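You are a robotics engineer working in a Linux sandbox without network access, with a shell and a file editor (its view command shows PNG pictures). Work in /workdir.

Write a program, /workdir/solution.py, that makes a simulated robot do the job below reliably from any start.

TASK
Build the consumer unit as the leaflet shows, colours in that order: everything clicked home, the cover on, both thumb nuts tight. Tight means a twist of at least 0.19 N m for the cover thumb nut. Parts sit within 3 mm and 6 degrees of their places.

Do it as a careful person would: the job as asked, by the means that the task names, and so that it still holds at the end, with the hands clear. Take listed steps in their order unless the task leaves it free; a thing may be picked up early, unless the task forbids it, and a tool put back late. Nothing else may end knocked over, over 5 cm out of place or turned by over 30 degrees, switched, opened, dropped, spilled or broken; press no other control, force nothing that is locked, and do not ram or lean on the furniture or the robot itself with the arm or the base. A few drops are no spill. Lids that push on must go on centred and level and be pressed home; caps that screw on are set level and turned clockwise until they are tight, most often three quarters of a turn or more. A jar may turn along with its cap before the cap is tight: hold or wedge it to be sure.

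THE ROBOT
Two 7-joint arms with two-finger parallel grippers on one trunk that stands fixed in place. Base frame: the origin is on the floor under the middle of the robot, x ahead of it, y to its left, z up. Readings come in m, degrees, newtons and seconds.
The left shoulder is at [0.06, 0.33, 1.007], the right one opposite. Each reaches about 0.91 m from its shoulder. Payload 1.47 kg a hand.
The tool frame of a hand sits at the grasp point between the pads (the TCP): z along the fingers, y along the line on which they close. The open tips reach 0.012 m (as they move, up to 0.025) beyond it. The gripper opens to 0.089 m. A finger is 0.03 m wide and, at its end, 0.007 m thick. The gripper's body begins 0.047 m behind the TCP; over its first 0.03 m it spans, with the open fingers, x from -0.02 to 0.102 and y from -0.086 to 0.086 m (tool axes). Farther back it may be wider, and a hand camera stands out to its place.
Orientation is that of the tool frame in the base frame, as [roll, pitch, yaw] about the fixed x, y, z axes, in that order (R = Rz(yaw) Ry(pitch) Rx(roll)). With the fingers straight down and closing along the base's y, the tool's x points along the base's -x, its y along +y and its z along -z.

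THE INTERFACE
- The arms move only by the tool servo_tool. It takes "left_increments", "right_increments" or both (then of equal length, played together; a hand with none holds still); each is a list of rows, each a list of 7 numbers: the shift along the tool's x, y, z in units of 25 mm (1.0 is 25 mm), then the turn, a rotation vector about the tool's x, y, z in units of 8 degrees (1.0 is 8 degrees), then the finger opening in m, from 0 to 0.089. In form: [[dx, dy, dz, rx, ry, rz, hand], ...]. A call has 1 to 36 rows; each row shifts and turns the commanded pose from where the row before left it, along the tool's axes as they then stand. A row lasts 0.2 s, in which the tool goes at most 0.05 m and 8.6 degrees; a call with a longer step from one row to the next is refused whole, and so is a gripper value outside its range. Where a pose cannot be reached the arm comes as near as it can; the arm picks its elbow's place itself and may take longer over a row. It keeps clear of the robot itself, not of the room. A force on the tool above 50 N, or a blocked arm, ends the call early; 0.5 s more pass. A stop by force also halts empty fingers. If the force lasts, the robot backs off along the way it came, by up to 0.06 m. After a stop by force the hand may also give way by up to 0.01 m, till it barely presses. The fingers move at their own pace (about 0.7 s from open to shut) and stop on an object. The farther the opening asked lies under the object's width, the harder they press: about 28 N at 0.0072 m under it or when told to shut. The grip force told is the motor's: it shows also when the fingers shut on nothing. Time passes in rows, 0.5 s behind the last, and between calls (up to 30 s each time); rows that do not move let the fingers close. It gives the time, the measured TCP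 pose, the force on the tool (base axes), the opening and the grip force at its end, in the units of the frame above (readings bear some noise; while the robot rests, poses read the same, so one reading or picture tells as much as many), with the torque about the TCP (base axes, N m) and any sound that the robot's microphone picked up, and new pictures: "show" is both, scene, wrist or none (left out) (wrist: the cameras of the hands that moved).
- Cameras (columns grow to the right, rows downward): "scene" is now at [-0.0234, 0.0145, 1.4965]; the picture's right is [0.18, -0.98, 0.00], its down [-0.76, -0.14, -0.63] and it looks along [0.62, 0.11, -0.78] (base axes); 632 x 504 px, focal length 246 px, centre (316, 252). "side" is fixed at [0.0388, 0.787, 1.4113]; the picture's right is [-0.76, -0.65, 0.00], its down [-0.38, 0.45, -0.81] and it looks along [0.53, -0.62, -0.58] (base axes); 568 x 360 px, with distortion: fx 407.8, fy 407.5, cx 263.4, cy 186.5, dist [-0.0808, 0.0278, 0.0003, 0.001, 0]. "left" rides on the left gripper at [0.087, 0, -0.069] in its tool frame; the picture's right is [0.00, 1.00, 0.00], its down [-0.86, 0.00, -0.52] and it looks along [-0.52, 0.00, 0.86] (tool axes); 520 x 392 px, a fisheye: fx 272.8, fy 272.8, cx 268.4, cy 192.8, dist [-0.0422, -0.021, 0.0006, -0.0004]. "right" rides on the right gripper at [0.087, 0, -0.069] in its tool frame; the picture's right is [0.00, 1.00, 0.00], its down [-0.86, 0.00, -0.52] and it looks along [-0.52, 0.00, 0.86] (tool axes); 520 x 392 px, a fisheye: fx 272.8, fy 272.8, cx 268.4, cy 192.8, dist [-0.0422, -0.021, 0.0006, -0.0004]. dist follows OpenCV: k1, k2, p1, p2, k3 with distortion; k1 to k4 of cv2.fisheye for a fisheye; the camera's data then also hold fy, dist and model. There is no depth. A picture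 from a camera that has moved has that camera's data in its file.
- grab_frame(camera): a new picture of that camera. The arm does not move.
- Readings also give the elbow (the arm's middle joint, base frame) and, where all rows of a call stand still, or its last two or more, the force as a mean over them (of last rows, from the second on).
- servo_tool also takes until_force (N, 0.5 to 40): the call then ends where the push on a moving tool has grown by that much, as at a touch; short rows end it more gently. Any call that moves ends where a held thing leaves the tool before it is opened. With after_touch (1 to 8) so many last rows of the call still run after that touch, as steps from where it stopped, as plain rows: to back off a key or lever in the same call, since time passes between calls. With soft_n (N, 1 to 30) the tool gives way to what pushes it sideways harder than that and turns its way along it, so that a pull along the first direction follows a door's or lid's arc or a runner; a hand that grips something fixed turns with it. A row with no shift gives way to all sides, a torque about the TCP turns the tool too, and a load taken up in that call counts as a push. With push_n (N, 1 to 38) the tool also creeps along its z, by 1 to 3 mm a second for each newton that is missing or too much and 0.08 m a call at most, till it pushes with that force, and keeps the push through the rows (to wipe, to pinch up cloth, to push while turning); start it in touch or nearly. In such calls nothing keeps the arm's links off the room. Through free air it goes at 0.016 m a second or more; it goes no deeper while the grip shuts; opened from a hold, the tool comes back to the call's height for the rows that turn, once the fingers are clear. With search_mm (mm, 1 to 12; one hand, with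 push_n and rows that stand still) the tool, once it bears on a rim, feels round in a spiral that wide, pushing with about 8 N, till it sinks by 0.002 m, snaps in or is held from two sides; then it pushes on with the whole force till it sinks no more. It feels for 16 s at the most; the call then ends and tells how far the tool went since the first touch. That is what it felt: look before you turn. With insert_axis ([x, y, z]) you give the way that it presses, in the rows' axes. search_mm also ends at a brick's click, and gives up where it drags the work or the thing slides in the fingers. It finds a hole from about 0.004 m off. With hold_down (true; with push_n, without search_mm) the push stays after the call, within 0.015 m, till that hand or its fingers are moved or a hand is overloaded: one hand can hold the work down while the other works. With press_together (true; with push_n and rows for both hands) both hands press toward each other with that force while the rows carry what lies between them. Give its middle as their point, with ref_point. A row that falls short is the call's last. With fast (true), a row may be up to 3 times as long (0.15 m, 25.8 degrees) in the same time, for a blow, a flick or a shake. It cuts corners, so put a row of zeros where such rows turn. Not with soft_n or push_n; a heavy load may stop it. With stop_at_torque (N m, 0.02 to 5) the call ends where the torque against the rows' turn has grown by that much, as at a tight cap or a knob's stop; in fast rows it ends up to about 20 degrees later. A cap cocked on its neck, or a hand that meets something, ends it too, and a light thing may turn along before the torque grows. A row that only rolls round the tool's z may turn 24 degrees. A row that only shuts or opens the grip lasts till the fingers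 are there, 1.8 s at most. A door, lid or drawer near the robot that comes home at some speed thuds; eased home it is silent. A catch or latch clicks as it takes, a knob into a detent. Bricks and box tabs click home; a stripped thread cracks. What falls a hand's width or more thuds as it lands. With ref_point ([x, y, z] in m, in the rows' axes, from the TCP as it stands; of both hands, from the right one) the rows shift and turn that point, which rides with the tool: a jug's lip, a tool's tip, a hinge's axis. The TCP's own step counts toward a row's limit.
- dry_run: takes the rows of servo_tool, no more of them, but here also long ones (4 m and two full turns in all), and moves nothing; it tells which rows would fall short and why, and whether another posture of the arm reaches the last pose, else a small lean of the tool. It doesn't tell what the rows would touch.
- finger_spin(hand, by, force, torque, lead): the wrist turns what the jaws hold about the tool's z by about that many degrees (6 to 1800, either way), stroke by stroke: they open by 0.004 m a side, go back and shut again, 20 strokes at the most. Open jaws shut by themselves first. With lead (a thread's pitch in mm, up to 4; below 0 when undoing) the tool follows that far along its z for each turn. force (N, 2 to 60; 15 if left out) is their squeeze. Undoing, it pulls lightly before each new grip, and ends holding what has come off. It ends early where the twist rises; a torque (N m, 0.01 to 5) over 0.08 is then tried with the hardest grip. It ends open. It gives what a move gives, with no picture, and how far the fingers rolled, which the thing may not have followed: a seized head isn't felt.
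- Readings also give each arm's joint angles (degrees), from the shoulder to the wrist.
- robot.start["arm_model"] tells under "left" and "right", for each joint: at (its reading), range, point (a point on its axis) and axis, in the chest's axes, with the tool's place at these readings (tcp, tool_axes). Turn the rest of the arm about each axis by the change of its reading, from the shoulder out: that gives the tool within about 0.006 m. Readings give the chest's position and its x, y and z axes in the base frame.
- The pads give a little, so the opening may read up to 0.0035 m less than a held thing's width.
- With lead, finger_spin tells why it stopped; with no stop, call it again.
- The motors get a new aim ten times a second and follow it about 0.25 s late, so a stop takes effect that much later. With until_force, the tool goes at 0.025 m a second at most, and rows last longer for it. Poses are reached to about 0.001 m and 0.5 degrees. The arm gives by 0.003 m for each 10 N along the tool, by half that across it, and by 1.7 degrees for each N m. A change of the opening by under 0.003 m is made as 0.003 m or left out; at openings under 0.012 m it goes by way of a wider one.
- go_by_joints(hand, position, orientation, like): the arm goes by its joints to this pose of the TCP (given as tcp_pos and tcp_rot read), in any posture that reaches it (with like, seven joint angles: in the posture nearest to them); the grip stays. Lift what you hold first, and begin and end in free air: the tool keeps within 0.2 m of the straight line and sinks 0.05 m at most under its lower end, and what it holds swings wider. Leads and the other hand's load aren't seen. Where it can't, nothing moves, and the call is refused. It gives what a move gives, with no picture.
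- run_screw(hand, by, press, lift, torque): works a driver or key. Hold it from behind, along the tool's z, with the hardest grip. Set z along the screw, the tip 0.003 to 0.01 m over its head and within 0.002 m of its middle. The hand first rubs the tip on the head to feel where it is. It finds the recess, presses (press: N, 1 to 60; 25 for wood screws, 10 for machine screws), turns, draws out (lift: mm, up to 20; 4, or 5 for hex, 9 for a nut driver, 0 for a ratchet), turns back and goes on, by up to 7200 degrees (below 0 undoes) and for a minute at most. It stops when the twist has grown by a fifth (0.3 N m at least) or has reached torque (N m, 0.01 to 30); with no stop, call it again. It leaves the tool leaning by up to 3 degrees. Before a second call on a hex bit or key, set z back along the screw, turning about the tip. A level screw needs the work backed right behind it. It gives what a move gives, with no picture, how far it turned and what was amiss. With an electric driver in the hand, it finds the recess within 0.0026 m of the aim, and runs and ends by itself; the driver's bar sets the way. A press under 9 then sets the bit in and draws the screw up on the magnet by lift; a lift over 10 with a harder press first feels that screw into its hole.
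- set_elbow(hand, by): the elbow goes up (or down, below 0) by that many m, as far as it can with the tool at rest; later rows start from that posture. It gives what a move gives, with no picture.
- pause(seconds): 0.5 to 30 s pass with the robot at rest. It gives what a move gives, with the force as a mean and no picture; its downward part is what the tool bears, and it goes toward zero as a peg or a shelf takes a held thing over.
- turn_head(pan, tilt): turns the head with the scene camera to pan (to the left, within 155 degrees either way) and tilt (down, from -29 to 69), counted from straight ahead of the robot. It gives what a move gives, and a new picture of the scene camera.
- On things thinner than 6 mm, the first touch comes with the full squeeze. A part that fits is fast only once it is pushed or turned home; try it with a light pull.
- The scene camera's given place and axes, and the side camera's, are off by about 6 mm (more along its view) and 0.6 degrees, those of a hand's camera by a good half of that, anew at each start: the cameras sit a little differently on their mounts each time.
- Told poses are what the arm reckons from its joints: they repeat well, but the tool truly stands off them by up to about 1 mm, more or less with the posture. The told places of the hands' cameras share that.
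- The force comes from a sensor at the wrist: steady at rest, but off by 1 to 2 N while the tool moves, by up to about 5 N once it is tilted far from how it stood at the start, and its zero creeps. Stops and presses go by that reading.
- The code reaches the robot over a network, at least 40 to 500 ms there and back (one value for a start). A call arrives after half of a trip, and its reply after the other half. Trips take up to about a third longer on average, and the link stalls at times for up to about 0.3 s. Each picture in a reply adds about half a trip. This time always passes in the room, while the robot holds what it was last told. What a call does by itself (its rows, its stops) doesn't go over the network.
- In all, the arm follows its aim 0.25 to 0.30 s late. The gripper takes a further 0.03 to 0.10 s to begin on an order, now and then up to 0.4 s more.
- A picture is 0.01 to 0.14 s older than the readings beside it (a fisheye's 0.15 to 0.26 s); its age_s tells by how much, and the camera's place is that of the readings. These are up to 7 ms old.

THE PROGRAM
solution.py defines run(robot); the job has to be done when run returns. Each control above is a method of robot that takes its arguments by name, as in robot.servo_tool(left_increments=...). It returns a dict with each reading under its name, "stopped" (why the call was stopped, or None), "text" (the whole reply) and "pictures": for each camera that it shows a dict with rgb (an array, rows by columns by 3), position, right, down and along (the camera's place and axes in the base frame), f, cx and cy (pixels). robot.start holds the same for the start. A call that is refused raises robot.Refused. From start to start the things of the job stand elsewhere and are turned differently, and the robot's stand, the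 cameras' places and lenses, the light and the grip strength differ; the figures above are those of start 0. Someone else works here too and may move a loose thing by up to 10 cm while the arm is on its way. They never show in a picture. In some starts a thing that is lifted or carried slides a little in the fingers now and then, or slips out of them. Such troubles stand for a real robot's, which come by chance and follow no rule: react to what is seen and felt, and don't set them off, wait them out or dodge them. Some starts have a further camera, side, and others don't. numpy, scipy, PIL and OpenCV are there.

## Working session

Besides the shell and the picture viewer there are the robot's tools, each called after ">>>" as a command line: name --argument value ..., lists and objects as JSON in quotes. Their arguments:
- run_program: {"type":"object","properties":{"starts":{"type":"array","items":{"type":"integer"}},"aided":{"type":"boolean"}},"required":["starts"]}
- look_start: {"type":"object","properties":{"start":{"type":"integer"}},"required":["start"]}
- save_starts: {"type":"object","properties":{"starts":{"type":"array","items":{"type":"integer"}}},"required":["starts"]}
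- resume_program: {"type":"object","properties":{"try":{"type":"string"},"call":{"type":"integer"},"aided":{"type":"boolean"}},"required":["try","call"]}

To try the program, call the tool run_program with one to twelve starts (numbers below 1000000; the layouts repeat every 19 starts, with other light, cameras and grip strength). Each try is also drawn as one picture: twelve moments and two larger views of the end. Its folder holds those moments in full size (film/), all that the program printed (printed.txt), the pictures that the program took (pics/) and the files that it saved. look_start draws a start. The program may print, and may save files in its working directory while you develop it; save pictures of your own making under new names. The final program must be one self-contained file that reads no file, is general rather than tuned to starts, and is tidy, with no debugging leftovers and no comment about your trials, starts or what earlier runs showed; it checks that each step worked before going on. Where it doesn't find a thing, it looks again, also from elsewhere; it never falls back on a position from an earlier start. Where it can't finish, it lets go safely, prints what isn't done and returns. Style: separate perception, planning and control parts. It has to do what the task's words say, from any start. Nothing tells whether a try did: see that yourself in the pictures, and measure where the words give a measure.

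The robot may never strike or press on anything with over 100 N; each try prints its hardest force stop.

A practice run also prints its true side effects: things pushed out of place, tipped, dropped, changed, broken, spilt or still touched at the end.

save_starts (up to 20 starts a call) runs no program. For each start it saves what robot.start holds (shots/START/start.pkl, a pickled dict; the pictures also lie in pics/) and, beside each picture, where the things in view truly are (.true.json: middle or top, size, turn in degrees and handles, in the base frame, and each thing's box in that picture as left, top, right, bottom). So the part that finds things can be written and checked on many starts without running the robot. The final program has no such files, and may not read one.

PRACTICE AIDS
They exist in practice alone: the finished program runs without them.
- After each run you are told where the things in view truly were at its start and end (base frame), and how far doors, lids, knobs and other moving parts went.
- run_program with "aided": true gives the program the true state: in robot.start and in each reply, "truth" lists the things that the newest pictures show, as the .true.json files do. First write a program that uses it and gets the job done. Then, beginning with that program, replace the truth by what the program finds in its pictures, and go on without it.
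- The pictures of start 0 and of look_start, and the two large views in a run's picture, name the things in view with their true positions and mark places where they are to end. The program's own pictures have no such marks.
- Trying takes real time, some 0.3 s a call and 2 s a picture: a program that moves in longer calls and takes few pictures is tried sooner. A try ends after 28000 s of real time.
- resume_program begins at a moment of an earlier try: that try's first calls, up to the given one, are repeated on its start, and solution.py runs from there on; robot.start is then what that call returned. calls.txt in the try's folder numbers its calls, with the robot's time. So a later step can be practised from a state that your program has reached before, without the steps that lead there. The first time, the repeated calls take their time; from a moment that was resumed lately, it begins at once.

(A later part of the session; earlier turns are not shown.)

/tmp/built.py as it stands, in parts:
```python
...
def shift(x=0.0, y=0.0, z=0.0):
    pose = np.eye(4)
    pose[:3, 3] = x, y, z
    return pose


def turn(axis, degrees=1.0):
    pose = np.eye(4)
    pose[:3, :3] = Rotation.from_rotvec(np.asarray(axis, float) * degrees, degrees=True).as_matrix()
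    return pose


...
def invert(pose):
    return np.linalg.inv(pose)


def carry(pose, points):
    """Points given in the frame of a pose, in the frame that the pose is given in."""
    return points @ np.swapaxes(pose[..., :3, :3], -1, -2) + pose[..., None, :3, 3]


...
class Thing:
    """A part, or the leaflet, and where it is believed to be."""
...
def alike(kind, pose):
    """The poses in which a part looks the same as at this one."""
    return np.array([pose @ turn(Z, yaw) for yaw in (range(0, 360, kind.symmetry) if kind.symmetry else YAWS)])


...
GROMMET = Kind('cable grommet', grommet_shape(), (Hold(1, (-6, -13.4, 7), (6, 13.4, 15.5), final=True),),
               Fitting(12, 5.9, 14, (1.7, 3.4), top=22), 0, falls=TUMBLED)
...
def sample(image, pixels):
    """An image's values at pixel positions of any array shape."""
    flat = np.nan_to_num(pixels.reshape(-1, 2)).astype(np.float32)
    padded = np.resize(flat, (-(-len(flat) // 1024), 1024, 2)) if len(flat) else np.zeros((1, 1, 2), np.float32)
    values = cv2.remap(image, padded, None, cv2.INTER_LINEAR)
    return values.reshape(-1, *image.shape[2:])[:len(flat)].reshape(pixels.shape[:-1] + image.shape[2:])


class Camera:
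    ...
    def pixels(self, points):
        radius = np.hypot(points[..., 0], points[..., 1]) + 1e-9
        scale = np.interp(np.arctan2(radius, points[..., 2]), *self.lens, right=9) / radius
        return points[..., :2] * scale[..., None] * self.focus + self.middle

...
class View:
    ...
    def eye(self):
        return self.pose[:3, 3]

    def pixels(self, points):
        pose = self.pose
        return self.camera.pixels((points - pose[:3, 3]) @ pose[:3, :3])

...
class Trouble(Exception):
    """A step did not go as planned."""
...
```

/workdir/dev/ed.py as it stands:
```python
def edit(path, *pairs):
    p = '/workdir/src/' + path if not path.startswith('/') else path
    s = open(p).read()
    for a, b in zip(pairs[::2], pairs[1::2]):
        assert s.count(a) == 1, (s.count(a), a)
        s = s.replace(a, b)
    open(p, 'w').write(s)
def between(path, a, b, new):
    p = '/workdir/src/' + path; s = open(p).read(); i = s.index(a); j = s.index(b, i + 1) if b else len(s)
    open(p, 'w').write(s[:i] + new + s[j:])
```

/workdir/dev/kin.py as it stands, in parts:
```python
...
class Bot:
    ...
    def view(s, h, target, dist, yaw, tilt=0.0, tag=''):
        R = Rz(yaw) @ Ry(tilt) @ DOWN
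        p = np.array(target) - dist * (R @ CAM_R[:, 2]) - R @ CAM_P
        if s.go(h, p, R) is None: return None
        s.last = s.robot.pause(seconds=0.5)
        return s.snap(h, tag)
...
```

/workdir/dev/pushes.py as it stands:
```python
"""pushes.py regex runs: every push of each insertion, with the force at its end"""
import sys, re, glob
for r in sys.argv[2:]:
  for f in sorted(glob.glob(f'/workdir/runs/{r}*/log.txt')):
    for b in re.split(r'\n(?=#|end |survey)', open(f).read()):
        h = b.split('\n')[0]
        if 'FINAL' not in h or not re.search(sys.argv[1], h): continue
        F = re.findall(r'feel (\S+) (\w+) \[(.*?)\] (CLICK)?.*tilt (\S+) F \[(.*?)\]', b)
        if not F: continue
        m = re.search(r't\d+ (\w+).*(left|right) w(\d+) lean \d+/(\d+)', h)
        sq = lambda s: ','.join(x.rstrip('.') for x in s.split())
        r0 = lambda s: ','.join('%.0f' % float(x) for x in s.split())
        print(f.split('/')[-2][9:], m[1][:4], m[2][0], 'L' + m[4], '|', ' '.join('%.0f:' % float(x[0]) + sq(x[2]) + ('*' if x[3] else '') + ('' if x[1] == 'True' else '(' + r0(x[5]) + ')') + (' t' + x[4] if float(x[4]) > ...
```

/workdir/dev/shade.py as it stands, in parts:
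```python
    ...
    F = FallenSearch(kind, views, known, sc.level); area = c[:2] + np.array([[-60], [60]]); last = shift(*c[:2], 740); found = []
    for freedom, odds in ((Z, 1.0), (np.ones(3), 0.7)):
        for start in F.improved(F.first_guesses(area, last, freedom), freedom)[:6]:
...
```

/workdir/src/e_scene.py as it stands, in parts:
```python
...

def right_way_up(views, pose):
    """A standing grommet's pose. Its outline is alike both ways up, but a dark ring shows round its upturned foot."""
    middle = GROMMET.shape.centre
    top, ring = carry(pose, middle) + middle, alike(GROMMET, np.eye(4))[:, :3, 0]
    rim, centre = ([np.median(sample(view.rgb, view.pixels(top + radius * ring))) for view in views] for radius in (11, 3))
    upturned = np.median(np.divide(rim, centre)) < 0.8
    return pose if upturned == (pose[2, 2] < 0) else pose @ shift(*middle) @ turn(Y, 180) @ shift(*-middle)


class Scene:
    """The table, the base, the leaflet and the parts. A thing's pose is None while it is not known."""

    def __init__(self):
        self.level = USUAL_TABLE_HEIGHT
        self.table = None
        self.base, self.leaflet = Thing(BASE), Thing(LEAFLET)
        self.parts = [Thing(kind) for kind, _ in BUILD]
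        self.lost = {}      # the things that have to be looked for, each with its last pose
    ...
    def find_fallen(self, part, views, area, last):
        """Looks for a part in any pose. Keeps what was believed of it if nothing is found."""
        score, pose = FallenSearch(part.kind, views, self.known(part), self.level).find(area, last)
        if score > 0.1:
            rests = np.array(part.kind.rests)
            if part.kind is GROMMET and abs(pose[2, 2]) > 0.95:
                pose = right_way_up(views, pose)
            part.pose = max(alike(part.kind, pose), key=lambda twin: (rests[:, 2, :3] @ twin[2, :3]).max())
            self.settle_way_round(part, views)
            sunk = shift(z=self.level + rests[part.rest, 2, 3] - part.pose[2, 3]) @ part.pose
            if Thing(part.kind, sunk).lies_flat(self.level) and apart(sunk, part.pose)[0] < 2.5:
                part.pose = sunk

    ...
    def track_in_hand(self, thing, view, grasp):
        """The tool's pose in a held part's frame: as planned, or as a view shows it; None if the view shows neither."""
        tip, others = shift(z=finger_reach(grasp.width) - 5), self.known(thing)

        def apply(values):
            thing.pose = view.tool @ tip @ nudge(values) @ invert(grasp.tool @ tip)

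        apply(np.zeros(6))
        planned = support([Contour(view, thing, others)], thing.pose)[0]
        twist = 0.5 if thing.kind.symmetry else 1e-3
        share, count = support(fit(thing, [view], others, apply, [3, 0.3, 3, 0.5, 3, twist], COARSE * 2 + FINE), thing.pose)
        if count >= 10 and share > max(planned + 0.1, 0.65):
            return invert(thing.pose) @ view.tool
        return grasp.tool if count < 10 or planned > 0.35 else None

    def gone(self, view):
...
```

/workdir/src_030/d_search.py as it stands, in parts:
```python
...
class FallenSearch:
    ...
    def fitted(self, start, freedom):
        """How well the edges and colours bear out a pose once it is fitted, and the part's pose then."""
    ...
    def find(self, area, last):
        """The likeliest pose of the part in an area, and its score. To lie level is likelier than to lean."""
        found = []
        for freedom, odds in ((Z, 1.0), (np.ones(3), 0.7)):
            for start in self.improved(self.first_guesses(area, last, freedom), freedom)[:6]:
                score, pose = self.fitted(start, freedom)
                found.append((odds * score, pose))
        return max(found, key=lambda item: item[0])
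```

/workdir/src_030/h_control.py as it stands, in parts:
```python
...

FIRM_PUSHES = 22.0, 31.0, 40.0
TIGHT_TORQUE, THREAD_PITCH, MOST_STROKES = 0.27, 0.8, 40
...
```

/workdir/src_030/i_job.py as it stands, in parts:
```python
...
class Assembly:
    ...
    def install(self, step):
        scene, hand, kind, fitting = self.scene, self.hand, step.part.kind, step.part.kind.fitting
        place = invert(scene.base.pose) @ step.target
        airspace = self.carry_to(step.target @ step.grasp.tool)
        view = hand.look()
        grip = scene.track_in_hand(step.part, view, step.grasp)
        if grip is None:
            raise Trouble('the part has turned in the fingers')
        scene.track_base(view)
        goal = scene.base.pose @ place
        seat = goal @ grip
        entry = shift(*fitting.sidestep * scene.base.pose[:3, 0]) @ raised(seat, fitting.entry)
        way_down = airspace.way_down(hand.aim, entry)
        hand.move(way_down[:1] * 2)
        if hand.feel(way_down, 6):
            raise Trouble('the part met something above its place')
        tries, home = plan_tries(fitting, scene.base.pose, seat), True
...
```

```bash
cd /workdir && export OMP_NUM_THREADS=1 OPENBLAS_NUM_THREADS=1 && python - <<'EOF'
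exec(open('dev/ed.py').read())
between('e_scene.py', 'def right_way_up', 'class Scene', '')
edit('e_scene.py', '''            if part.kind is GROMMET and abs(pose[2, 2]) > 0.95:
                pose = right_way_up(views, pose)
''', '',
'''as planned, or as a view shows it; None if the view shows neither."""''', '''as planned, unless a view plainly shows another."""''',
'''        if count >= 10 and share > max(planned + 0.1, 0.65):
            return invert(thing.pose) @ view.tool
        return grasp.tool if count < 10 or planned > 0.35 else None
''', '''        return invert(thing.pose) @ view.tool if count >= 25 and share > max(planned + 0.1, 0.65) else grasp.tool
''')
edit('i_job.py', '''        if grip is None:
            raise Trouble('the part has turned in the fingers')
''', '')
edit('d_search.py', '''        return max(found, key=lambda item: item[0])
''', '''        score, pose = max(found, key=lambda item: item[0])
        return score, self.settled_grommet(pose) if self.kind is GROMMET and score > 0.1 else pose

    def settled_grommet(self, rough):
        """A grommet's outline is much alike however it lies, so each tilt in which it can rest is tried.

        The odds make up for its edges that do not show, black on black. A dark ring shows round its upturned foot.
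        """
        middle, found = GROMMET.shape.centre, []
        for tilt, odds in ((0, 1.0), (55, 1.15), (90, 1.6), (137, 1.8)):
            for yaw in range(0, 360 if tilt else 1, 30):
                score, pose = self.fitted(shift(*carry(rough, middle)[0]) @ turn(Z, yaw) @ turn(Y, tilt), Z)
                found.append((odds * score, pose))
        pose = max(found, key=lambda item: item[0])[1]
        top, ring = carry(pose, middle) + middle, alike(GROMMET, np.eye(4))[:, :3, 0]
        rim, centre = ([np.median(sample(view.rgb, view.pixels(top + radius * ring))) for view in self.views]
                       for radius in (11, 3))
        upturned = pose[2, 2] > 0.95 and np.median(np.divide(rim, centre)) < 0.8
        return pose @ shift(*middle) @ turn(Y, 180 * upturned) @ shift(*-middle)
''')
s = open('dev/shade.py').read()
s = s[:s.index("    for freedom, odds in")] + '''    score, pose = F.find(area, last); print(a, m[2][-4:], '%.2f' % score, 'tilt %.0f' % np.degrees(np.arccos(pose[2, 2].clip(-1, 1))), Thing(kind, pose).centre - c)
'''
open('dev/shade6.py', 'w').write(s)
EOF
(python dev/shade6.py 031_start72:{134,192,162,72}:grommet 027_start69:71:grommet > /tmp/s1.txt &  python dev/shade6.py 031_start78:{252,74,199}:grommet 025_start44:69:grommet 030_start78:72:grommet > /tmp/s2.txt; wait); cat /tmp/s1.txt /tmp/s2.txt
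grep -h "inhand.*used" runs/028*/log.txt runs/030*/log.txt | sed 's/.*\] \[ *//; s/\].*//' | awk '$2<25' | wc -l;  grep -h "inhand.*used" runs/028*/log.txt runs/030*/log.txt | wc -l
python dev/pushes.py '.' 030_start72 030_start74 030_start77 030_start80 | cut -c1-170
```

```text
031_start72:134:grommet ] 55 0.43 tilt 55 [ 0.51 -0.86  1.72]
031_start72:192:grommet ] 54 0.36 tilt 55 [-0.17  0.13 -0.26]
031_start72:162:grommet  ] 0 0.67 tilt 0 [-0.05 -0.   -0.36]
031_start72:72:grommet  180 0.63 tilt 180 [ 0.   -0.02 -1.51]
027_start69:71:grommet ] 54 0.38 tilt 55 [-0.74  0.17  1.35]
031_start78:252:grommet  137 0.60 tilt 137 [ 0.24 -0.01  0.53]
031_start78:74:grommet  ] 0 0.85 tilt 0 [ 0.01  0.01 -0.9 ]
031_start78:199:grommet  180 0.73 tilt 180 [ 0.05 -0.02 -1.7 ]
025_start44:69:grommet  ] 0 0.55 tilt 0 [-0.03 -0.   -0.77]
030_start78:72:grommet  180 0.70 tilt 180 [ 0.05 -0.   -1.25]
5
75
72 cabl l L0 | 14:0.3,0.7,1.7 22:0.4,0.5,1.7 t1.1 31:0,0.9,0.3* 
72 cabl r L0 | 14:-0,1.2,0.4* 
72 neut l L0 | 8:0.5,0.7,6.3 8:-0.2,-0.9,6.5 8:1.7,0.6,1.8 22:1.7,0.8,-1.1* t1.8 
72 eart l L10 | 8:0.3,0.4,2.2 22:0.2,0.4,-0.3 t2.3 31:0.5,0.7,-0.5 t2.9 40:0.2,0.6,-0.5 t3.7 6:0,0.1,0.4 22:0.3,0.6,0.4 t1.3 31:0.2,0.6,-0.7* t2.0 
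72 main l L0 | 14:0,0.3,0.4 22:0.3,0.2,0.4 t1.1 31:0.1,0.1,-0.6* t2.4 
72 surg l L0 | 14:0,-0.4,3.8 22:-0.2,-0.5,-0.8* t1.9 
72 eart l L0 | 14:-0.1,-0.1,0.6 22:-0,-0.4,0.7 t1.4 31:-0.4,-0.6,-0.6* t2.5 
72 purp l L0 | 14:0.5,-0.2,3.1 22:0.6,-0.3,-0.8* t1.6 
72 purp l L0 | 14:0.8,-0.4,5.9 22:0.2,-0.9,-0.4* t2.1 
72 blue l L0 | 14:0.9,-0.4,-0.3* 
72 yell r L10 | 14:0.4,0.4,4.2 22:0.8,0.2,-0.1* t2.2 
72 gree r L10 | 14:0.3,0.2,4 22:0.5,0.3,-0.5* t2.1 
72 gree r L0 | 14:-0.1,0.2,4.6 22:-0,-0,-0.2* t1.8 
72 cove l L10 | 6:0.1,-0.1,-0.1 
72 thum l L0 | 6:0.5,0.4,5.1 
72 thum l L30 | 6:1,-0.8,5.5 
72 blan r L0 | 7:-0.7,0.4,0.7 22:-0.7,0.3,0.7 t1.4 31:-1,0.7,-1.3* t2.2 
72 blan r L0 | 7:-0.6,0.3,0.7 22:-0.9,0.3,-0.9* t1.7 
74 cabl l L0 | 14:-0.3,0.2,1.2 22:-0.2,0.5,1.2 31:-0.4,0.4,-1.7* t1.3 
74 cabl l L0 | 14:0.4,0.5,1.7 22:-0,0.4,0.5* t1.3 
74 neut l L10 | 8:0.5,0,2 22:-0,0.2,-0.4* t1.9 
74 eart l L20 | 8:0.3,-0.2,1.6 22:0.2,0,-0.1 t2.4 31:0.4,0,-0.2 t3.1 40:-0.1,0,-0.3 t3.9 6:0.3,-0.4,1.1 22:-0.2,-0.5,1 t1.6 31:-0.3,-0.4,0.1* t2.1 
74 main l L0 | 14:-0.1,-0.1,0.3 22:-0.5,-0.3,-0.8* t1.9 
74 surg l L0 | 14:-0.2,-0.5,7.2 21:-0.7,-0.6,0.1* t1.8 
74 eart l L0 | 14:-0.4,-0.4,0.7 22:-0.4,-0.5,0.7 t1.4 31:-0.8,-0.2,-0.4* t2.4 
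74 purp r L10 | 14:-0.2,0.1,5.1 22:-0.2,-0.3,2.7 t2.2 31:-0.1,0.4,-1.4* t2.7 
74 purp r L10 | 14:-0.6,0.5,-0.2* 
74 blue r L20 | 14:-0.8,-0.2,4.4 22:0.2,0.3,0.8* t2.1 
74 yell r L0 | 14:0.2,0.3,3.9 22:0.4,0.4,-0.7* t1.9 
74 gree r L0 | 14:-0.7,0.2,1.8 22:-0.4,0.1,-0.5* t2.0 
74 gree r L0 | 14:0.3,0.3,4.9 22:0.9,-0.1,3.3 t1.9 31:0.5,0.6,-1.1* t2.2 
74 cove l L20 | 6:0.7,-0.3,-0.1 
74 thum l L0 | 6:-1.2,0.6,5.5 
74 thum r L20 | 6:-0.8,-0.2,5.9 
74 blan r L0 | 7:-0.4,0.5,1.7 22:-0.6,0.7,0.4* t1.4 
74 blan r L0 | 7:-0.3,0.5,0.4 22:-0.1,0.4,-0.7* t1.6 
77 cabl r L0 | 14:-0.7,0.3,0.7 22:-0.2,0.1,-0.6* t1.4 
77 cabl r L0 | 14:-0.3,0.6,1.6 22:0.2,0.4,0.3* t1.2 
77 neut l L10 | 8:0.3,0.5,5.7 12:0.3,0.9,5.6 8:1.4,-1.1,1.2 22:1.8,-1,-3.4* t2.2 
77 eart l L20 | 8:0.6,0.5,1.8 22:0.6,0.4,-0.5 t2.7 31:1.1,0.6,-0.8 t3.1 40:0.9,0.6,-0.8 t3.8 6:0.5,0.2,1.1 22:-0.4,-0.2,0.7 t1.6 31:-0.6,-1.4,-0.8* t2.0 
77 main l L0 | 14:0.2,-0.2,0.6 22:0.3,-0.2,0.6 t1.2 31:0.2,-0.1,-0.7* t2.4 
77 surg l L0 | 14:0.6,-0.6,4.5 22:0.5,-0.6,-1* t1.5 
77 eart l L0 | 14:-0,-0,1.3 22:0.2,-0.7,1.1 t1.6 31:-0,-0.2,-0.1* t1.8 
77 purp r L10 | 14:-0,-0.3,3.8 22:-0.2,-0.1,-0.9* t1.4 
77 purp r L10 | 14:-0,-0.5,2.5 22:0.1,-0.7,-0.9* t1.9 
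77 blue l L0 | 14:1.1,-0.3,-0.5* 
77 yell r L0 | 14:-0.4,-0.7,4.8 22:-0.2,-0.7,-0.8* t1.7 
77 gree r L0 | 14:-0.9,-0.1,4.4 22:-0.5,-0.5,-0.6* t2.0 
77 gree r L0 | 14:-0.6,-0.4,4.7 22:-0.5,0.1,3.4 t1.3 31:0.5,0.2,-0.6* t2.4 
77 cove l L20 | 6:-0.2,-0.2,0 
77 thum l L0 | 6:0.6,0.9,5.3 
77 thum r L20 | 6:0,-1,7.5 6:-0.6,-1.4,5.5 
77 blan r L0 | 7:-0.6,0,0.9 22:-1.1,0,-0.9* t1.6 
77 blan r L0 | 7:-0.3,-0.1,5.9 10:-0.2,-0.2,0.2 22:-0.3,-0.1,0.2 t1.1 31:-0.7,0.4,-2.2* t1.9 
80 cabl r L10 | 14:-0.2,0.5,5.4 22:0.7,-0,0.3* t1.2 
80 cabl r L10 | 14:0.1,0.2,1.8 22:0.1,-0.1,1.9 31:0.5,0.6,-2.6* t1.8 
80 neut l L0 | 8:-0.1,0.7,1.4 22:-0.3,0.8,-0* t1.5 
80 eart r L0 | 8:-0.3,0.3,2 22:-0.3,1.2,2.1 t1.1 31:-0.3,1,-0.2* t1.4 
80 main l L0 | 14:-0.1,-0,0.8 22:-0.1,0.4,0.8 t1.2 31:-0.1,1.6,-1.4* t2.0 
80 surg r L0 | 14:0.1,-0.3,5.2 22:0.6,-0.2,-0.3* t1.8 
80 eart r L0 | 14:0.5,-0,0.6 22:0.9,-0.2,-0.3* t1.7 
80 purp r L0 | 14:-0.4,0.1,4.9 22:-0.2,0.1,-0.7* t1.4 
80 purp r L0 | 14:-0.3,-0.1,6.9 21:-0.1,-0.2,-0.3* t1.5 
80 blue r L0 | 14:-0.2,-0.1,4.2 22:-0.1,-0.3,-0.3* t1.5 
80 yell r L0 | 14:0.5,0.6,3.6 22:0.5,0.4,-0.3* t1.8 
80 gree r L0 | 14:-0.5,-0,2 22:-0.5,0.1,-0.5* t1.7 
80 gree r L0 | 14:0.3,-0.1,5.2 22:-0,0.2,-0.3* t1.4 
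80 cove l L20 | 6:1,0.2,0.2 
80 thum l L0 | 6:-0.5,1,5.6 
80 thum r L0 | 6:0.3,-0.3,5.1 
80 blan r L0 | 7:0.5,0.5,1.4 22:0.4,0.4,-0.1* t1.5 
80 blan r L0 | 7:-0.3,0.6,1.6 22:0,0.5,0.5* t1.5 
```

```bash
cd /workdir && python - <<'EOF'
exec(open('dev/ed.py').read())
edit('h_control.py', "FIRM_PUSHES = 22.0, 31.0, 40.0", "FIRM_PUSHES = 22.0, 30.0, 37.0")
EOF
python dev/mk.py && rm -rf src_030 && cp -r src src_032
```

```text
(no output)
```

>>> run_program --starts '[78,81,82,83,84,85,86,87,88,89]' --aided true

```text
start 78: the program ran to its end; ended at 1931 s after 912 calls; force stops 1, the hardest at 50 N; side effects: none; picture: runs/032_start78/film.png
truly, at the start (base frame, m): consumer unit cover middle [0.667, 0.457, 0.761], turned 179.0 degrees; main switch module middle [0.774, -0.162, 0.758], turned -179.0 degrees; surge module middle [0.713, -0.355, 0.749], turned 2.0 degrees; earth leakage module middle [0.831, -0.416, 0.758], turned -113.0 degrees; purple breaker middle [0.636, -0.233, 0.778], turned -86.0 degrees; purple breaker middle [0.513, -0.189, 0.778], turned -68.0 degrees; blue breaker middle [0.763, -0.23, 0.778], turned -93.0 degrees; yellow breaker middle [0.716, -0.282, 0.778], turned -90.0 degrees; green breaker middle [0.614, -0.173, 0.778], turned -108.0 degrees; green breaker middle [0.526, -0.24, 0.778], turned -90.0 degrees; neutral bar middle [0.518, 0.086, 0.747], turned 169.0 degrees; earth bar middle [0.503, -0.056, 0.747], turned -9.0 degrees; cable grommet middle [0.588, 0.2, 0.751], turned -145.0 degrees; cable grommet middle [0.507, -0.36, 0.751], turned 148.0 degrees; blanking plate middle [0.497, -0.299, 0.75], turned -116.0 degrees; cover thumb nut middle [0.781, 0.28, 0.747], turned -99.0 degrees
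truly, at the end (base frame, m): consumer unit cover middle [0.695, 0.034, 0.788], turned -90.0 degrees; main switch module middle [0.683, 0.134, 0.793], turned -89.0 degrees; surge module middle [0.683, 0.106, 0.788], turned -90.0 degrees; earth leakage module middle [0.683, 0.08, 0.793], turned -90.0 degrees; purple breaker middle [0.683, 0.053, 0.793], turned -90.0 degrees; purple breaker middle [0.683, 0.035, 0.793], turned -90.0 degrees; blue breaker middle [0.683, 0.017, 0.793], turned -90.0 degrees; yellow breaker middle [0.683, -0.001, 0.793], turned -90.0 degrees; green breaker middle [0.683, -0.019, 0.793], turned -90.0 degrees; green breaker middle [0.683, -0.037, 0.793], turned -90.0 degrees; neutral bar middle [0.757, 0.113, 0.76], turned 90.0 degrees; earth bar middle [0.757, 0.007, 0.76], turned 90.0 degrees; cable grommet middle [0.62, 0.065, 0.752], turned -85.0 degrees; cable grommet middle [0.62, -0.005, 0.752], turned 148.0 degrees; blanking plate middle [0.683, -0.074, 0.811], turned -90.0 degrees; cover thumb nut middle [0.761, -0.085, 0.816], turned -97.0 degrees

start 81: the program ran to its end; ended at 1882 s after 908 calls; force stops 0; side effects: none; picture: runs/032_start81/film.png
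truly, at the start (base frame, m): consumer unit cover middle [0.674, 0.481, 0.761], turned 42.0 degrees; main switch module middle [0.704, -0.128, 0.778], turned -6.0 degrees; surge module middle [0.752, -0.386, 0.749], turned -6.0 degrees; earth leakage module middle [0.49, -0.417, 0.758], turned -164.0 degrees; purple breaker middle [0.586, -0.18, 0.778], turned -67.0 degrees; purple breaker middle [0.475, -0.08, 0.778], turned -105.0 degrees; blue breaker middle [0.721, -0.207, 0.778], turned -76.0 degrees; yellow breaker middle [0.511, -0.238, 0.778], turned -101.0 degrees; green breaker middle [0.586, -0.111, 0.778], turned -83.0 degrees; green breaker middle [0.458, -0.16, 0.778], turned -114.0 degrees; neutral bar middle [0.444, 0.266, 0.747], turned -175.0 degrees; earth bar middle [0.528, 0.096, 0.747], turned -80.0 degrees; cable grommet middle [0.797, 0.033, 0.751], turned -118.0 degrees; cable grommet middle [0.786, -0.268, 0.751], turned 16.0 degrees; blanking plate middle [0.678, -0.267, 0.75], turned -60.0 degrees; cover thumb nut middle [0.504, 0.022, 0.747], turned 25.0 degrees
truly, at the end (base frame, m): consumer unit cover middle [0.645, 0.085, 0.788], turned -90.0 degrees; main switch module middle [0.633, 0.184, 0.793], turned -90.0 degrees; surge module middle [0.633, 0.157, 0.788], turned -90.0 degrees; earth leakage module middle [0.633, 0.13, 0.793], turned -90.0 degrees; purple breaker middle [0.633, 0.086, 0.793], turned -90.0 degrees; purple breaker middle [0.633, 0.103, 0.793], turned -90.0 degrees; blue breaker middle [0.633, 0.067, 0.793], turned -90.0 degrees; yellow breaker middle [0.633, 0.049, 0.793], turned -90.0 degrees; green breaker middle [0.633, 0.031, 0.793], turned -90.0 degrees; green breaker middle [0.633, 0.013, 0.793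], turned -90.0 degrees; neutral bar middle [0.707, 0.163, 0.76], turned 90.0 degrees; earth bar middle [0.707, 0.057, 0.76], turned -90.0 degrees; cable grommet middle [0.57, 0.045, 0.752], turned -34.0 degrees; cable grommet middle [0.57, 0.115, 0.752], turned 15.0 degrees; blanking plate middle [0.634, -0.005, 0.811], turned 90.0 degrees; cover thumb nut middle [0.573, 0.205, 0.816], turned 2.0 degrees

start 82: the program ran to its end; ended at 1583 s after 736 calls; force stops 0; side effects: none; picture: runs/032_start82/film.png
truly, at the start (base frame, m): consumer unit cover middle [0.698, 0.526, 0.761], turned -121.0 degrees; main switch module middle [0.504, -0.288, 0.758], turned -114.0 degrees; surge module middle [0.747, -0.282, 0.749], turned 112.0 degrees; earth leakage module middle [0.881, -0.118, 0.758], turned -78.0 degrees; purple breaker middle [0.628, -0.123, 0.778], turned -76.0 degrees; purple breaker middle [0.502, -0.075, 0.778], turned -74.0 degrees; blue breaker middle [0.748, -0.198, 0.778], turned -99.0 degrees; yellow breaker middle [0.643, -0.175, 0.778], turned -99.0 degrees; green breaker middle [0.655, -0.078, 0.778], turned -91.0 degrees; green breaker middle [0.522, -0.155, 0.778], turned -91.0 degrees; neutral bar middle [0.52, 0.069, 0.747], turned 155.0 degrees; earth bar middle [0.457, 0.17, 0.747], turned -119.0 degrees; cable grommet middle [0.559, -0.019, 0.751], turned 107.0 degrees; cable grommet middle [0.748, -0.1, 0.751], turned -45.0 degrees; blanking plate middle [0.641, -0.26, 0.75], turned -111.0 degrees; cover thumb nut middle [0.519, 0.253, 0.747], turned -49.0 degrees
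truly, at the end (base frame, m): consumer unit cover middle [0.695, 0.134, 0.788], turned -90.0 degrees; main switch module middle [0.683, 0.234, 0.793], turned -90.0 degrees; surge module middle [0.683, 0.207, 0.788], turned -90.0 degrees; earth leakage module middle [0.683, 0.18, 0.793], turned -90.0 degrees; purple breaker middle [0.683, 0.135, 0.793], turned -90.0 degrees; purple breaker middle [0.683, 0.153, 0.793], turned -90.0 degrees; blue breaker middle [0.683, 0.117, 0.793], turned -90.0 degrees; yellow breaker middle [0.683, 0.099, 0.793], turned -90.0 degrees; green breaker middle [0.683, 0.063, 0.793], turned -90.0 degrees; green breaker middle [0.683, 0.081, 0.793], turned -90.0 degrees; neutral bar middle [0.757, 0.213, 0.76], turned -90.0 degrees; earth bar middle [0.757, 0.107, 0.76], turned 90.0 degrees; cable grommet middle [0.62, 0.165, 0.752], turned 107.0 degrees; cable grommet middle [0.62, 0.095, 0.752], turned -59.0 degrees; blanking plate middle [0.684, 0.026, 0.811], turned -89.0 degrees; cover thumb nut middle [0.623, 0.255, 0.816], turned -75.0 degrees

start 83: the program ran to its end; ended at 1703 s after 834 calls; force stops 0; side effects: none; picture: runs/032_start83/film.png
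truly, at the start (base frame, m): consumer unit cover middle [0.775, 0.353, 0.761], turned 165.0 degrees; main switch module middle [0.618, -0.466, 0.758], turned -124.0 degrees; surge module middle [0.874, -0.358, 0.749], turned -74.0 degrees; earth leakage module middle [0.467, -0.368, 0.758], turned 91.0 degrees; purple breaker middle [0.597, -0.299, 0.778], turned -79.0 degrees; purple breaker middle [0.461, -0.2, 0.778], turned -119.0 degrees; blue breaker middle [0.702, -0.303, 0.778], turned -90.0 degrees; yellow breaker middle [0.599, -0.372, 0.778], turned -88.0 degrees; green breaker middle [0.571, -0.233, 0.778], turned -95.0 degrees; green breaker middle [0.472, -0.286, 0.778], turned -80.0 degrees; neutral bar middle [0.504, 0.086, 0.747], turned 104.0 degrees; earth bar middle [0.478, -0.016, 0.747], turned -146.0 degrees; cable grommet middle [0.665, -0.241, 0.751], turned 178.0 degrees; cable grommet middle [0.506, -0.528, 0.751], turned -179.0 degrees; blanking plate middle [0.747, -0.368, 0.75], turned -69.0 degrees; cover thumb nut middle [0.476, 0.251, 0.747], turned -88.0 degrees
truly, at the end (base frame, m): consumer unit cover middle [0.645, -0.016, 0.788], turned -90.0 degrees; main switch module middle [0.633, 0.084, 0.793], turned -90.0 degrees; surge module middle [0.633, 0.057, 0.788], turned -90.0 degrees; earth leakage module middle [0.633, 0.03, 0.793], turned -90.0 degrees; purple breaker middle [0.633, 0.003, 0.793], turned -90.0 degrees; purple breaker middle [0.633, -0.015, 0.793], turned -90.0 degrees; blue breaker middle [0.633, -0.033, 0.793], turned -90.0 degrees; yellow breaker middle [0.633, -0.051, 0.793], turned -90.0 degrees; green breaker middle [0.633, -0.069, 0.793], turned -90.0 degrees; green breaker middle [0.633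, -0.087, 0.793], turned -90.0 degrees; neutral bar middle [0.707, 0.063, 0.76], turned 90.0 degrees; earth bar middle [0.707, -0.043, 0.76], turned 90.0 degrees; cable grommet middle [0.57, -0.055, 0.752], turned 123.0 degrees; cable grommet middle [0.57, 0.015, 0.752], turned -179.0 degrees; blanking plate middle [0.633, -0.124, 0.811], turned 90.0 degrees; cover thumb nut middle [0.711, -0.135, 0.816], turned -49.0 degrees

start 84: the program ran to its end; ended at 423 s after 209 calls; force stops 0; side effects: none; picture: runs/032_start84/film.png
truly, at the start (base frame, m): consumer unit cover middle [0.75, 0.39, 0.761], turned 3.0 degrees; main switch module middle [0.595, -0.552, 0.758], turned -79.0 degrees; surge module middle [0.801, -0.381, 0.749], turned 2.0 degrees; earth leakage module middle [0.671, -0.384, 0.758], turned 155.0 degrees; purple breaker middle [0.584, -0.277, 0.778], turned -90.0 degrees; purple breaker middle [0.478, -0.159, 0.778], turned -104.0 degrees; blue breaker middle [0.728, -0.289, 0.778], turned -81.0 degrees; yellow breaker middle [0.586, -0.351, 0.778], turned -98.0 degrees; green breaker middle [0.606, -0.236, 0.778], turned -97.0 degrees; green breaker middle [0.481, -0.211, 0.778], turned -78.0 degrees; neutral bar middle [0.669, 0.234, 0.747], turned -172.0 degrees; earth bar middle [0.524, 0.143, 0.747], turned -86.0 degrees; cable grommet middle [0.456, 0.118, 0.751], turned 87.0 degrees; cable grommet middle [0.759, -0.02, 0.751], turned 57.0 degrees; blanking plate middle [0.449, -0.373, 0.75], turned -35.0 degrees; cover thumb nut middle [0.509, -0.352, 0.747], turned -158.0 degrees
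truly, at the end (base frame, m): consumer unit cover middle [0.75, 0.39, 0.761], turned 3.0 degrees; main switch module middle [0.611, 0.053, 0.782], turned 0.0 degrees; surge module middle [0.801, -0.381, 0.749], turned 2.0 degrees; earth leakage module middle [0.671, -0.384, 0.758], turned 155.0 degrees; purple breaker middle [0.584, -0.277, 0.778], turned -90.0 degrees; purple breaker middle [0.478, -0.159, 0.778], turned -104.0 degrees; blue breaker middle [0.728, -0.289, 0.778], turned -81.0 degrees; yellow breaker middle [0.586, -0.351, 0.778], turned -98.0 degrees; green breaker middle [0.606, -0.236, 0.778], turned -97.0 degrees; green breaker middle [0.481, -0.211, 0.778], turned -78.0 degrees; neutral bar middle [0.707, 0.063, 0.76], turned 90.0 degrees; earth bar middle [0.707, -0.043, 0.76], turned 90.0 degrees; cable grommet middle [0.57, 0.015, 0.752], turned 87.0 degrees; cable grommet middle [0.57, -0.055, 0.752], turned 57.0 degrees; blanking plate middle [0.449, -0.373, 0.75], turned -35.0 degrees; cover thumb nut middle [0.509, -0.352, 0.747], turned -158.0 degrees
Stopped, as the main switch could not be brought to its place. Not fitted: main switch, surge module, earth leakage module, purple breaker, purple breaker, blue breaker, yellow breaker, green breaker, green breaker, cover, thumb nut, thumb nut, blanking plate, blanking plate

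start 85: the program ran to its end; ended at 1039 s after 392 calls; force stops 0; side effects: cu2 main on the floor; picture: runs/032_start85/film.png
truly, at the start (base frame, m): consumer unit cover middle [0.72, 0.411, 0.761], turned -15.0 degrees; main switch module middle [0.854, -0.353, 0.758], turned 169.0 degrees; surge module middle [0.67, -0.49, 0.749], turned -47.0 degrees; earth leakage module middle [0.677, -0.371, 0.758], turned -14.0 degrees; purple breaker middle [0.635, -0.257, 0.778], turned -91.0 degrees; purple breaker middle [0.506, -0.181, 0.778], turned -95.0 degrees; blue breaker middle [0.761, -0.208, 0.778], turned -86.0 degrees; yellow breaker middle [0.676, -0.297, 0.778], turned -92.0 degrees; green breaker middle [0.633, -0.201, 0.778], turned -69.0 degrees; green breaker middle [0.509, -0.22, 0.778], turned -90.0 degrees; neutral bar middle [0.63, 0.25, 0.747], turned 176.0 degrees; earth bar middle [0.501, 0.071, 0.747], turned 95.0 degrees; cable grommet middle [0.515, 0.183, 0.751], turned 176.0 degrees; cable grommet middle [0.488, -0.352, 0.751], turned 141.0 degrees; blanking plate middle [0.516, -0.099, 0.75], turned -16.0 degrees; cover thumb nut middle [0.554, -0.021, 0.747], turned 131.0 degrees
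truly, at the end (base frame, m): consumer unit cover middle [0.72, 0.411, 0.761], turned -15.0 degrees; main switch module middle [0.434, -0.083, 0.018], turned -157.0 degrees; surge module middle [0.67, -0.49, 0.749], turned -47.0 degrees; earth leakage module middle [0.677, -0.371, 0.758], turned -14.0 degrees; purple breaker middle [0.635, -0.257, 0.778], turned -91.0 degrees; purple breaker middle [0.506, -0.181, 0.778], turned -95.0 degrees; blue breaker middle [0.761, -0.208, 0.778], turned -86.0 degrees; yellow breaker middle [0.676, -0.297, 0.778], turned -92.0 degrees; green breaker middle [0.633, -0.201, 0.778], turned -69.0 degrees; green breaker middle [0.509, -0.22, 0.778], turned -90.0 degrees; neutral bar middle [0.757, 0.113, 0.76], turned -90.0 degrees; earth bar middle [0.757, 0.007, 0.76], turned 90.0 degrees; cable grommet middle [0.62, 0.065, 0.752], turned 176.0 degrees; cable grommet middle [0.62, -0.005, 0.752], turned 142.0 degrees; blanking plate middle [0.516, -0.099, 0.75], turned -16.0 degrees; cover thumb nut middle [0.554, -0.021, 0.747], turned 131.0 degrees
Stopped, as the main switch could not be brought to its place. Not fitted: main switch, surge module, earth leakage module, purple breaker, purple breaker, blue breaker, yellow breaker, green breaker, green breaker, cover, thumb nut, thumb nut, blanking plate, blanking plate

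start 86: the program ran to its end; ended at 1694 s after 798 calls; force stops 0; side effects: none; picture: runs/032_start86/film.png
truly, at the start (base frame, m): consumer unit cover middle [0.591, 0.383, 0.761], turned 98.0 degrees; main switch module middle [0.73, -0.251, 0.778], turned -83.0 degrees; surge module middle [0.869, -0.331, 0.749], turned -104.0 degrees; earth leakage module middle [0.492, -0.475, 0.758], turned -70.0 degrees; purple breaker middle [0.604, -0.312, 0.778], turned -91.0 degrees; purple breaker middle [0.453, -0.135, 0.778], turned -78.0 degrees; blue breaker middle [0.763, -0.319, 0.778], turned -101.0 degrees; yellow breaker middle [0.587, -0.393, 0.778], turned -83.0 degrees; green breaker middle [0.584, -0.201, 0.778], turned -95.0 degrees; green breaker middle [0.577, -0.264, 0.778], turned -76.0 degrees; neutral bar middle [0.504, 0.079, 0.747], turned -1.0 degrees; earth bar middle [0.765, 0.042, 0.747], turned -106.0 degrees; cable grommet middle [0.73, -0.182, 0.751], turned 36.0 degrees; cable grommet middle [0.414, -0.249, 0.751], turned 172.0 degrees; blanking plate middle [0.733, -0.382, 0.75], turned 133.0 degrees; cover thumb nut middle [0.488, -0.251, 0.747], turned 117.0 degrees
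truly, at the end (base frame, m): consumer unit cover middle [0.645, -0.014, 0.788], turned -90.0 degrees; main switch module middle [0.633, 0.084, 0.793], turned -90.0 degrees; surge module middle [0.633, 0.057, 0.788], turned -90.0 degrees; earth leakage module middle [0.633, 0.03, 0.793], turned -90.0 degrees; purple breaker middle [0.633, -0.015, 0.793], turned -90.0 degrees; purple breaker middle [0.633, 0.003, 0.793], turned -90.0 degrees; blue breaker middle [0.633, -0.033, 0.793], turned -90.0 degrees; yellow breaker middle [0.633, -0.051, 0.793], turned -90.0 degrees; green breaker middle [0.633, -0.069, 0.793], turned -90.0 degrees; green breaker middle [0.633, -0.087, 0.793], turned -90.0 degrees; neutral bar middle [0.707, 0.063, 0.76], turned 90.0 degrees; earth bar middle [0.707, -0.043, 0.76], turned -90.0 degrees; blanking plate middle [0.634, -0.122, 0.811], turned -90.0 degrees; cover thumb nut middle [0.711, -0.135, 0.816], turned 160.0 degrees; blanking plate middle [0.634, -0.104, 0.811], turned 90.0 degrees; cover thumb nut middle [0.573, 0.105, 0.816], turned -10.0 degrees

start 87: the program ran to its end; ended at 1922 s after 877 calls; force stops 0; side effects: none; picture: runs/032_start87/film.png
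truly, at the start (base frame, m): consumer unit cover middle [0.768, 0.386, 0.761], turned 70.0 degrees; main switch module middle [0.865, -0.337, 0.758], turned -63.0 degrees; surge module middle [0.496, -0.43, 0.749], turned 31.0 degrees; earth leakage module middle [0.606, -0.396, 0.758], turned 101.0 degrees; purple breaker middle [0.628, -0.285, 0.778], turned -73.0 degrees; purple breaker middle [0.521, -0.244, 0.778], turned -74.0 degrees; blue breaker middle [0.759, -0.227, 0.778], turned -102.0 degrees; yellow breaker middle [0.739, -0.333, 0.778], turned -114.0 degrees; green breaker middle [0.653, -0.212, 0.778], turned -89.0 degrees; green breaker middle [0.52, -0.305, 0.778], turned -104.0 degrees; neutral bar middle [0.815, -0.134, 0.747], turned -109.0 degrees; earth bar middle [0.523, -0.082, 0.747], turned 114.0 degrees; cable grommet middle [0.552, -0.189, 0.751], turned 72.0 degrees; cable grommet middle [0.583, -0.492, 0.751], turned 66.0 degrees; blanking plate middle [0.848, -0.441, 0.75], turned 111.0 degrees; cover thumb nut middle [0.594, 0.221, 0.747], turned 103.0 degrees
truly, at the end (base frame, m): consumer unit cover middle [0.696, -0.015, 0.788], turned -90.0 degrees; main switch module middle [0.683, 0.084, 0.793], turned -90.0 degrees; surge module middle [0.683, 0.057, 0.788], turned -90.0 degrees; earth leakage module middle [0.683, 0.03, 0.793], turned -90.0 degrees; purple breaker middle [0.683, -0.015, 0.793], turned -90.0 degrees; purple breaker middle [0.683, 0.003, 0.793], turned -90.0 degrees; blue breaker middle [0.683, -0.032, 0.793], turned -90.0 degrees; yellow breaker middle [0.683, -0.051, 0.793], turned -90.0 degrees; green breaker middle [0.683, -0.087, 0.793], turned -90.0 degrees; green breaker middle [0.683, -0.069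, 0.793], turned -90.0 degrees; neutral bar middle [0.757, 0.063, 0.76], turned 90.0 degrees; earth bar middle [0.757, -0.043, 0.76], turned -90.0 degrees; cable grommet middle [0.62, 0.015, 0.752], turned 27.0 degrees; cable grommet middle [0.62, -0.055, 0.752], turned 66.0 degrees; blanking plate middle [0.684, -0.124, 0.811], turned -90.0 degrees; cover thumb nut middle [0.623, 0.105, 0.816], turned 70.0 degrees

start 88: the program ran to its end; ended at 1911 s after 903 calls; force stops 0; side effects: none; picture: runs/032_start88/film.png
truly, at the start (base frame, m): consumer unit cover middle [0.665, 0.433, 0.761], turned 172.0 degrees; main switch module middle [0.767, -0.187, 0.758], turned -82.0 degrees; surge module middle [0.694, -0.406, 0.749], turned -142.0 degrees; earth leakage module middle [0.576, -0.493, 0.758], turned 175.0 degrees; purple breaker middle [0.649, -0.256, 0.778], turned -104.0 degrees; purple breaker middle [0.534, -0.179, 0.778], turned -92.0 degrees; blue breaker middle [0.765, -0.3, 0.778], turned -73.0 degrees; yellow breaker middle [0.574, -0.329, 0.778], turned -107.0 degrees; green breaker middle [0.648, -0.188, 0.778], turned -68.0 degrees; green breaker middle [0.533, -0.242, 0.778], turned -79.0 degrees; neutral bar middle [0.635, 0.223, 0.747], turned -167.0 degrees; earth bar middle [0.49, 0.006, 0.747], turned 76.0 degrees; cable grommet middle [0.487, -0.31, 0.751], turned -24.0 degrees; cable grommet middle [0.537, -0.088, 0.751], turned -96.0 degrees; blanking plate middle [0.822, -0.415, 0.75], turned 163.0 degrees; cover thumb nut middle [0.532, 0.143, 0.747], turned -46.0 degrees
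truly, at the end (base frame, m): consumer unit cover middle [0.695, 0.035, 0.788], turned -90.0 degrees; main switch module middle [0.683, 0.134, 0.793], turned -90.0 degrees; surge module middle [0.683, 0.107, 0.788], turned -90.0 degrees; earth leakage module middle [0.683, 0.08, 0.793], turned -90.0 degrees; purple breaker middle [0.683, 0.035, 0.793], turned -90.0 degrees; purple breaker middle [0.683, 0.053, 0.793], turned -90.0 degrees; blue breaker middle [0.683, 0.017, 0.793], turned -90.0 degrees; yellow breaker middle [0.683, 0.0, 0.793], turned -90.0 degrees; green breaker middle [0.683, -0.019, 0.793], turned -90.0 degrees; green breaker middle [0.683, -0.037, 0.793], turned -90.0 degrees; neutral bar middle [0.757, 0.113, 0.76], turned -90.0 degrees; earth bar middle [0.757, 0.007, 0.76], turned 90.0 degrees; cable grommet middle [0.62, -0.005, 0.752], turned -54.0 degrees; cable grommet middle [0.62, 0.065, 0.752], turned -96.0 degrees; blanking plate middle [0.683, -0.073, 0.811], turned -90.0 degrees; cover thumb nut middle [0.623, 0.155, 0.816], turned -66.0 degrees

start 89: the program ran to its end; ended at 2138 s after 954 calls; force stops 0; side effects: none; picture: runs/032_start89/film.png
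truly, at the start (base frame, m): consumer unit cover middle [0.653, 0.574, 0.761], turned 69.0 degrees; main switch module middle [0.758, -0.073, 0.758], turned -1.0 degrees; surge module middle [0.528, -0.335, 0.749], turned -103.0 degrees; earth leakage module middle [0.47, -0.226, 0.758], turned 102.0 degrees; purple breaker middle [0.601, -0.118, 0.778], turned -86.0 degrees; purple breaker middle [0.459, -0.022, 0.778], turned -94.0 degrees; blue breaker middle [0.744, -0.188, 0.778], turned -118.0 degrees; yellow breaker middle [0.594, -0.169, 0.778], turned -94.0 degrees; green breaker middle [0.603, -0.074, 0.778], turned -79.0 degrees; green breaker middle [0.487, -0.102, 0.778], turned -93.0 degrees; neutral bar middle [0.463, 0.346, 0.747], turned -50.0 degrees; earth bar middle [0.486, 0.222, 0.747], turned -86.0 degrees; cable grommet middle [0.434, 0.171, 0.751], turned -136.0 degrees; cable grommet middle [0.568, 0.296, 0.751], turned 133.0 degrees; blanking plate middle [0.48, 0.036, 0.75], turned 27.0 degrees; cover thumb nut middle [0.406, -0.089, 0.747], turned 108.0 degrees
truly, at the end (base frame, m): consumer unit cover middle [0.645, 0.134, 0.788], turned -90.0 degrees; main switch module middle [0.633, 0.234, 0.793], turned -90.0 degrees; surge module middle [0.633, 0.207, 0.788], turned -90.0 degrees; earth leakage module middle [0.633, 0.18, 0.793], turned -90.0 degrees; purple breaker middle [0.633, 0.135, 0.793], turned -90.0 degrees; purple breaker middle [0.633, 0.153, 0.793], turned -90.0 degrees; blue breaker middle [0.633, 0.117, 0.793], turned -90.0 degrees; yellow breaker middle [0.633, 0.099, 0.793], turned -90.0 degrees; green breaker middle [0.633, 0.063, 0.793], turned -90.0 degrees; green breaker middle [0.633, 0.081, 0.793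], turned -90.0 degrees; neutral bar middle [0.707, 0.213, 0.76], turned 90.0 degrees; earth bar middle [0.707, 0.107, 0.76], turned 90.0 degrees; cable grommet middle [0.57, 0.165, 0.752], turned -136.0 degrees; cable grommet middle [0.57, 0.095, 0.752], turned 43.0 degrees; blanking plate middle [0.633, 0.044, 0.811], turned -90.0 degrees; cover thumb nut middle [0.711, 0.015, 0.816], turned 105.0 degrees
```

```bash
cd /workdir && tail -qn1 runs/032*/log.txt | cut -c1-60,330-; for s in 84 85; do echo == $s; awk '/main switch/{p=1} p' runs/032_start$s/log.txt | grep -v REFUSED | sed 's/  */ /g' | cut -c1-170 | head -30; done
```

```text
end #912 t1931 cpu 250 loose [] unlatched 0
end #908 t1882 cpu 245 loose [] unlatched 0
end #736 t1583 cpu 119 loose [] unlatched 0
end #834 t1703 cpu 190 loose [] unlatched 0
end #209 t423 cpu 93 loose ['main switch', 'surge module', '
end #392 t1039 cpu 268 loose ['main switch', 'surge module',
end #798 t1694 cpu 125 loose [] unlatched 0
end #877 t1922 cpu 212 loose [] unlatched 0
end #903 t1911 cpu 210 loose [] unlatched 0
end #954 t2138 cpu 298 loose [] unlatched 0
== 84
#176 t341 main switch r1 [ 587. -515.] right w82 lean 30/60 roll -40/-13 -> [465. 0.] tip [ 6.4 0. 12.7] c12.7 cpu6.5
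 check #181 [ 0. 0.1 -0.2 0. 0. -0. ] 
 #188 go_by_joints ['stopped (right hand): the held thing left the tool; the commanded pose is now the measured one']
 TROUBLE in swing stopped (right hand): the held thing left the tool; the commanded pose is now the measured one
 fallen #200 0.24 [611. 53.5 780.4] [-0.91, -0.41, -0.07]
 fallen #208 0.24 [610.9 53.6 781.3] [-0.91, -0.41, -0.07]
 found again #208 main switch [588.4 -17.8] -> [610.9 53.6 781.3] 1 [-0.91, -0.41, -0.07] [ 0.1 -0.6 0.7] 94
#208 NO PLAN main switch
end #209 t423 cpu 93 loose ['main switch', 'surge module', 'earth leakage module', 'purple breaker', 'purple breaker', 'blue breaker', 'yellow breaker', 'green breaker', 
== 85
#185 t408 main switch r2 [ 891. -360.] right w45 lean 45/45 roll 13/77 -> [540. 90.] tip [-2.8 0. 61.2] c11.2 cpu5.2
 check #191 [ 0. -0.3 -0.7 0.2 0. 0. ] 
 #196 go_by_joints ['heard: thud, thud', 'stopped (right hand): the held thing left the tool; the commanded pose is now the measured one']
 TROUBLE in swing stopped (right hand): the held thing left the tool; the commanded pose is now the measured one
 fallen #206 0.01 [411.4 190.9 774.3] [-0.69, -0.23, -0.68]
 fallen #214 0.01 [423.7 12.5 780.9] [0.0, -1.0, 0.0]
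 fallen #229 0.00 [403.5 452.4 760. ] [1.0, -0.0, -0.0]
 fallen #237 0.01 [399.4 194. 752.5] [-1.0, -0.0, -0.0]
 fallen #258 0.00 [ 766.7 -717.9 776. ] [0.09, -0.21, -0.97]
 fallen #266 0.01 [423.5 12. 780.8] [-0.0, 1.0, 0.0]
 fallen #287 0.01 [417.8 -38.9 778.9] [-0.18, 0.98, 0.03]
 fallen #295 0.01 [421.6 123.8 777.7] [-0.0, -1.0, 0.0]
 found again #295 main switch [546. 82.7] -> None
 fallen #302 0.00 [849.2 -31.4 830.3] [1.0, 0.0, -0.0]
 fallen #310 0.00 [728. 17.7 800.7] [1.0, -0.0, -0.0]
 fallen #325 0.01 [661.2 709.7 776.4] [0.0, 1.0, -0.0]
 fallen #333 0.00 [737.9 86.3 787.2] [1.0, -0.0, -0.0]
 fallen #354 0.00 [ 321.6 -299.4 789.3] [-0.43, -0.86, 0.28]
 fallen #362 0.00 [734.5 85.9 777.8] [1.0, -0.0, 0.0]
 fallen #383 0.00 [ 348.2 -192. 765.8] [1.0, 0.0, 0.0]
 fallen #391 0.00 [737.8 85.7 786.8] [1.0, 0.0, -0.0]
 found again #391 main switch False -> None
#391 NO PLAN main switch
end #392 t1039 cpu 268 loose ['main switch', 'surge module', 'earth leakage module', 'purple breaker', 'purple breaker', 'blue breaker', 'yellow breaker', 'green breaker'
```

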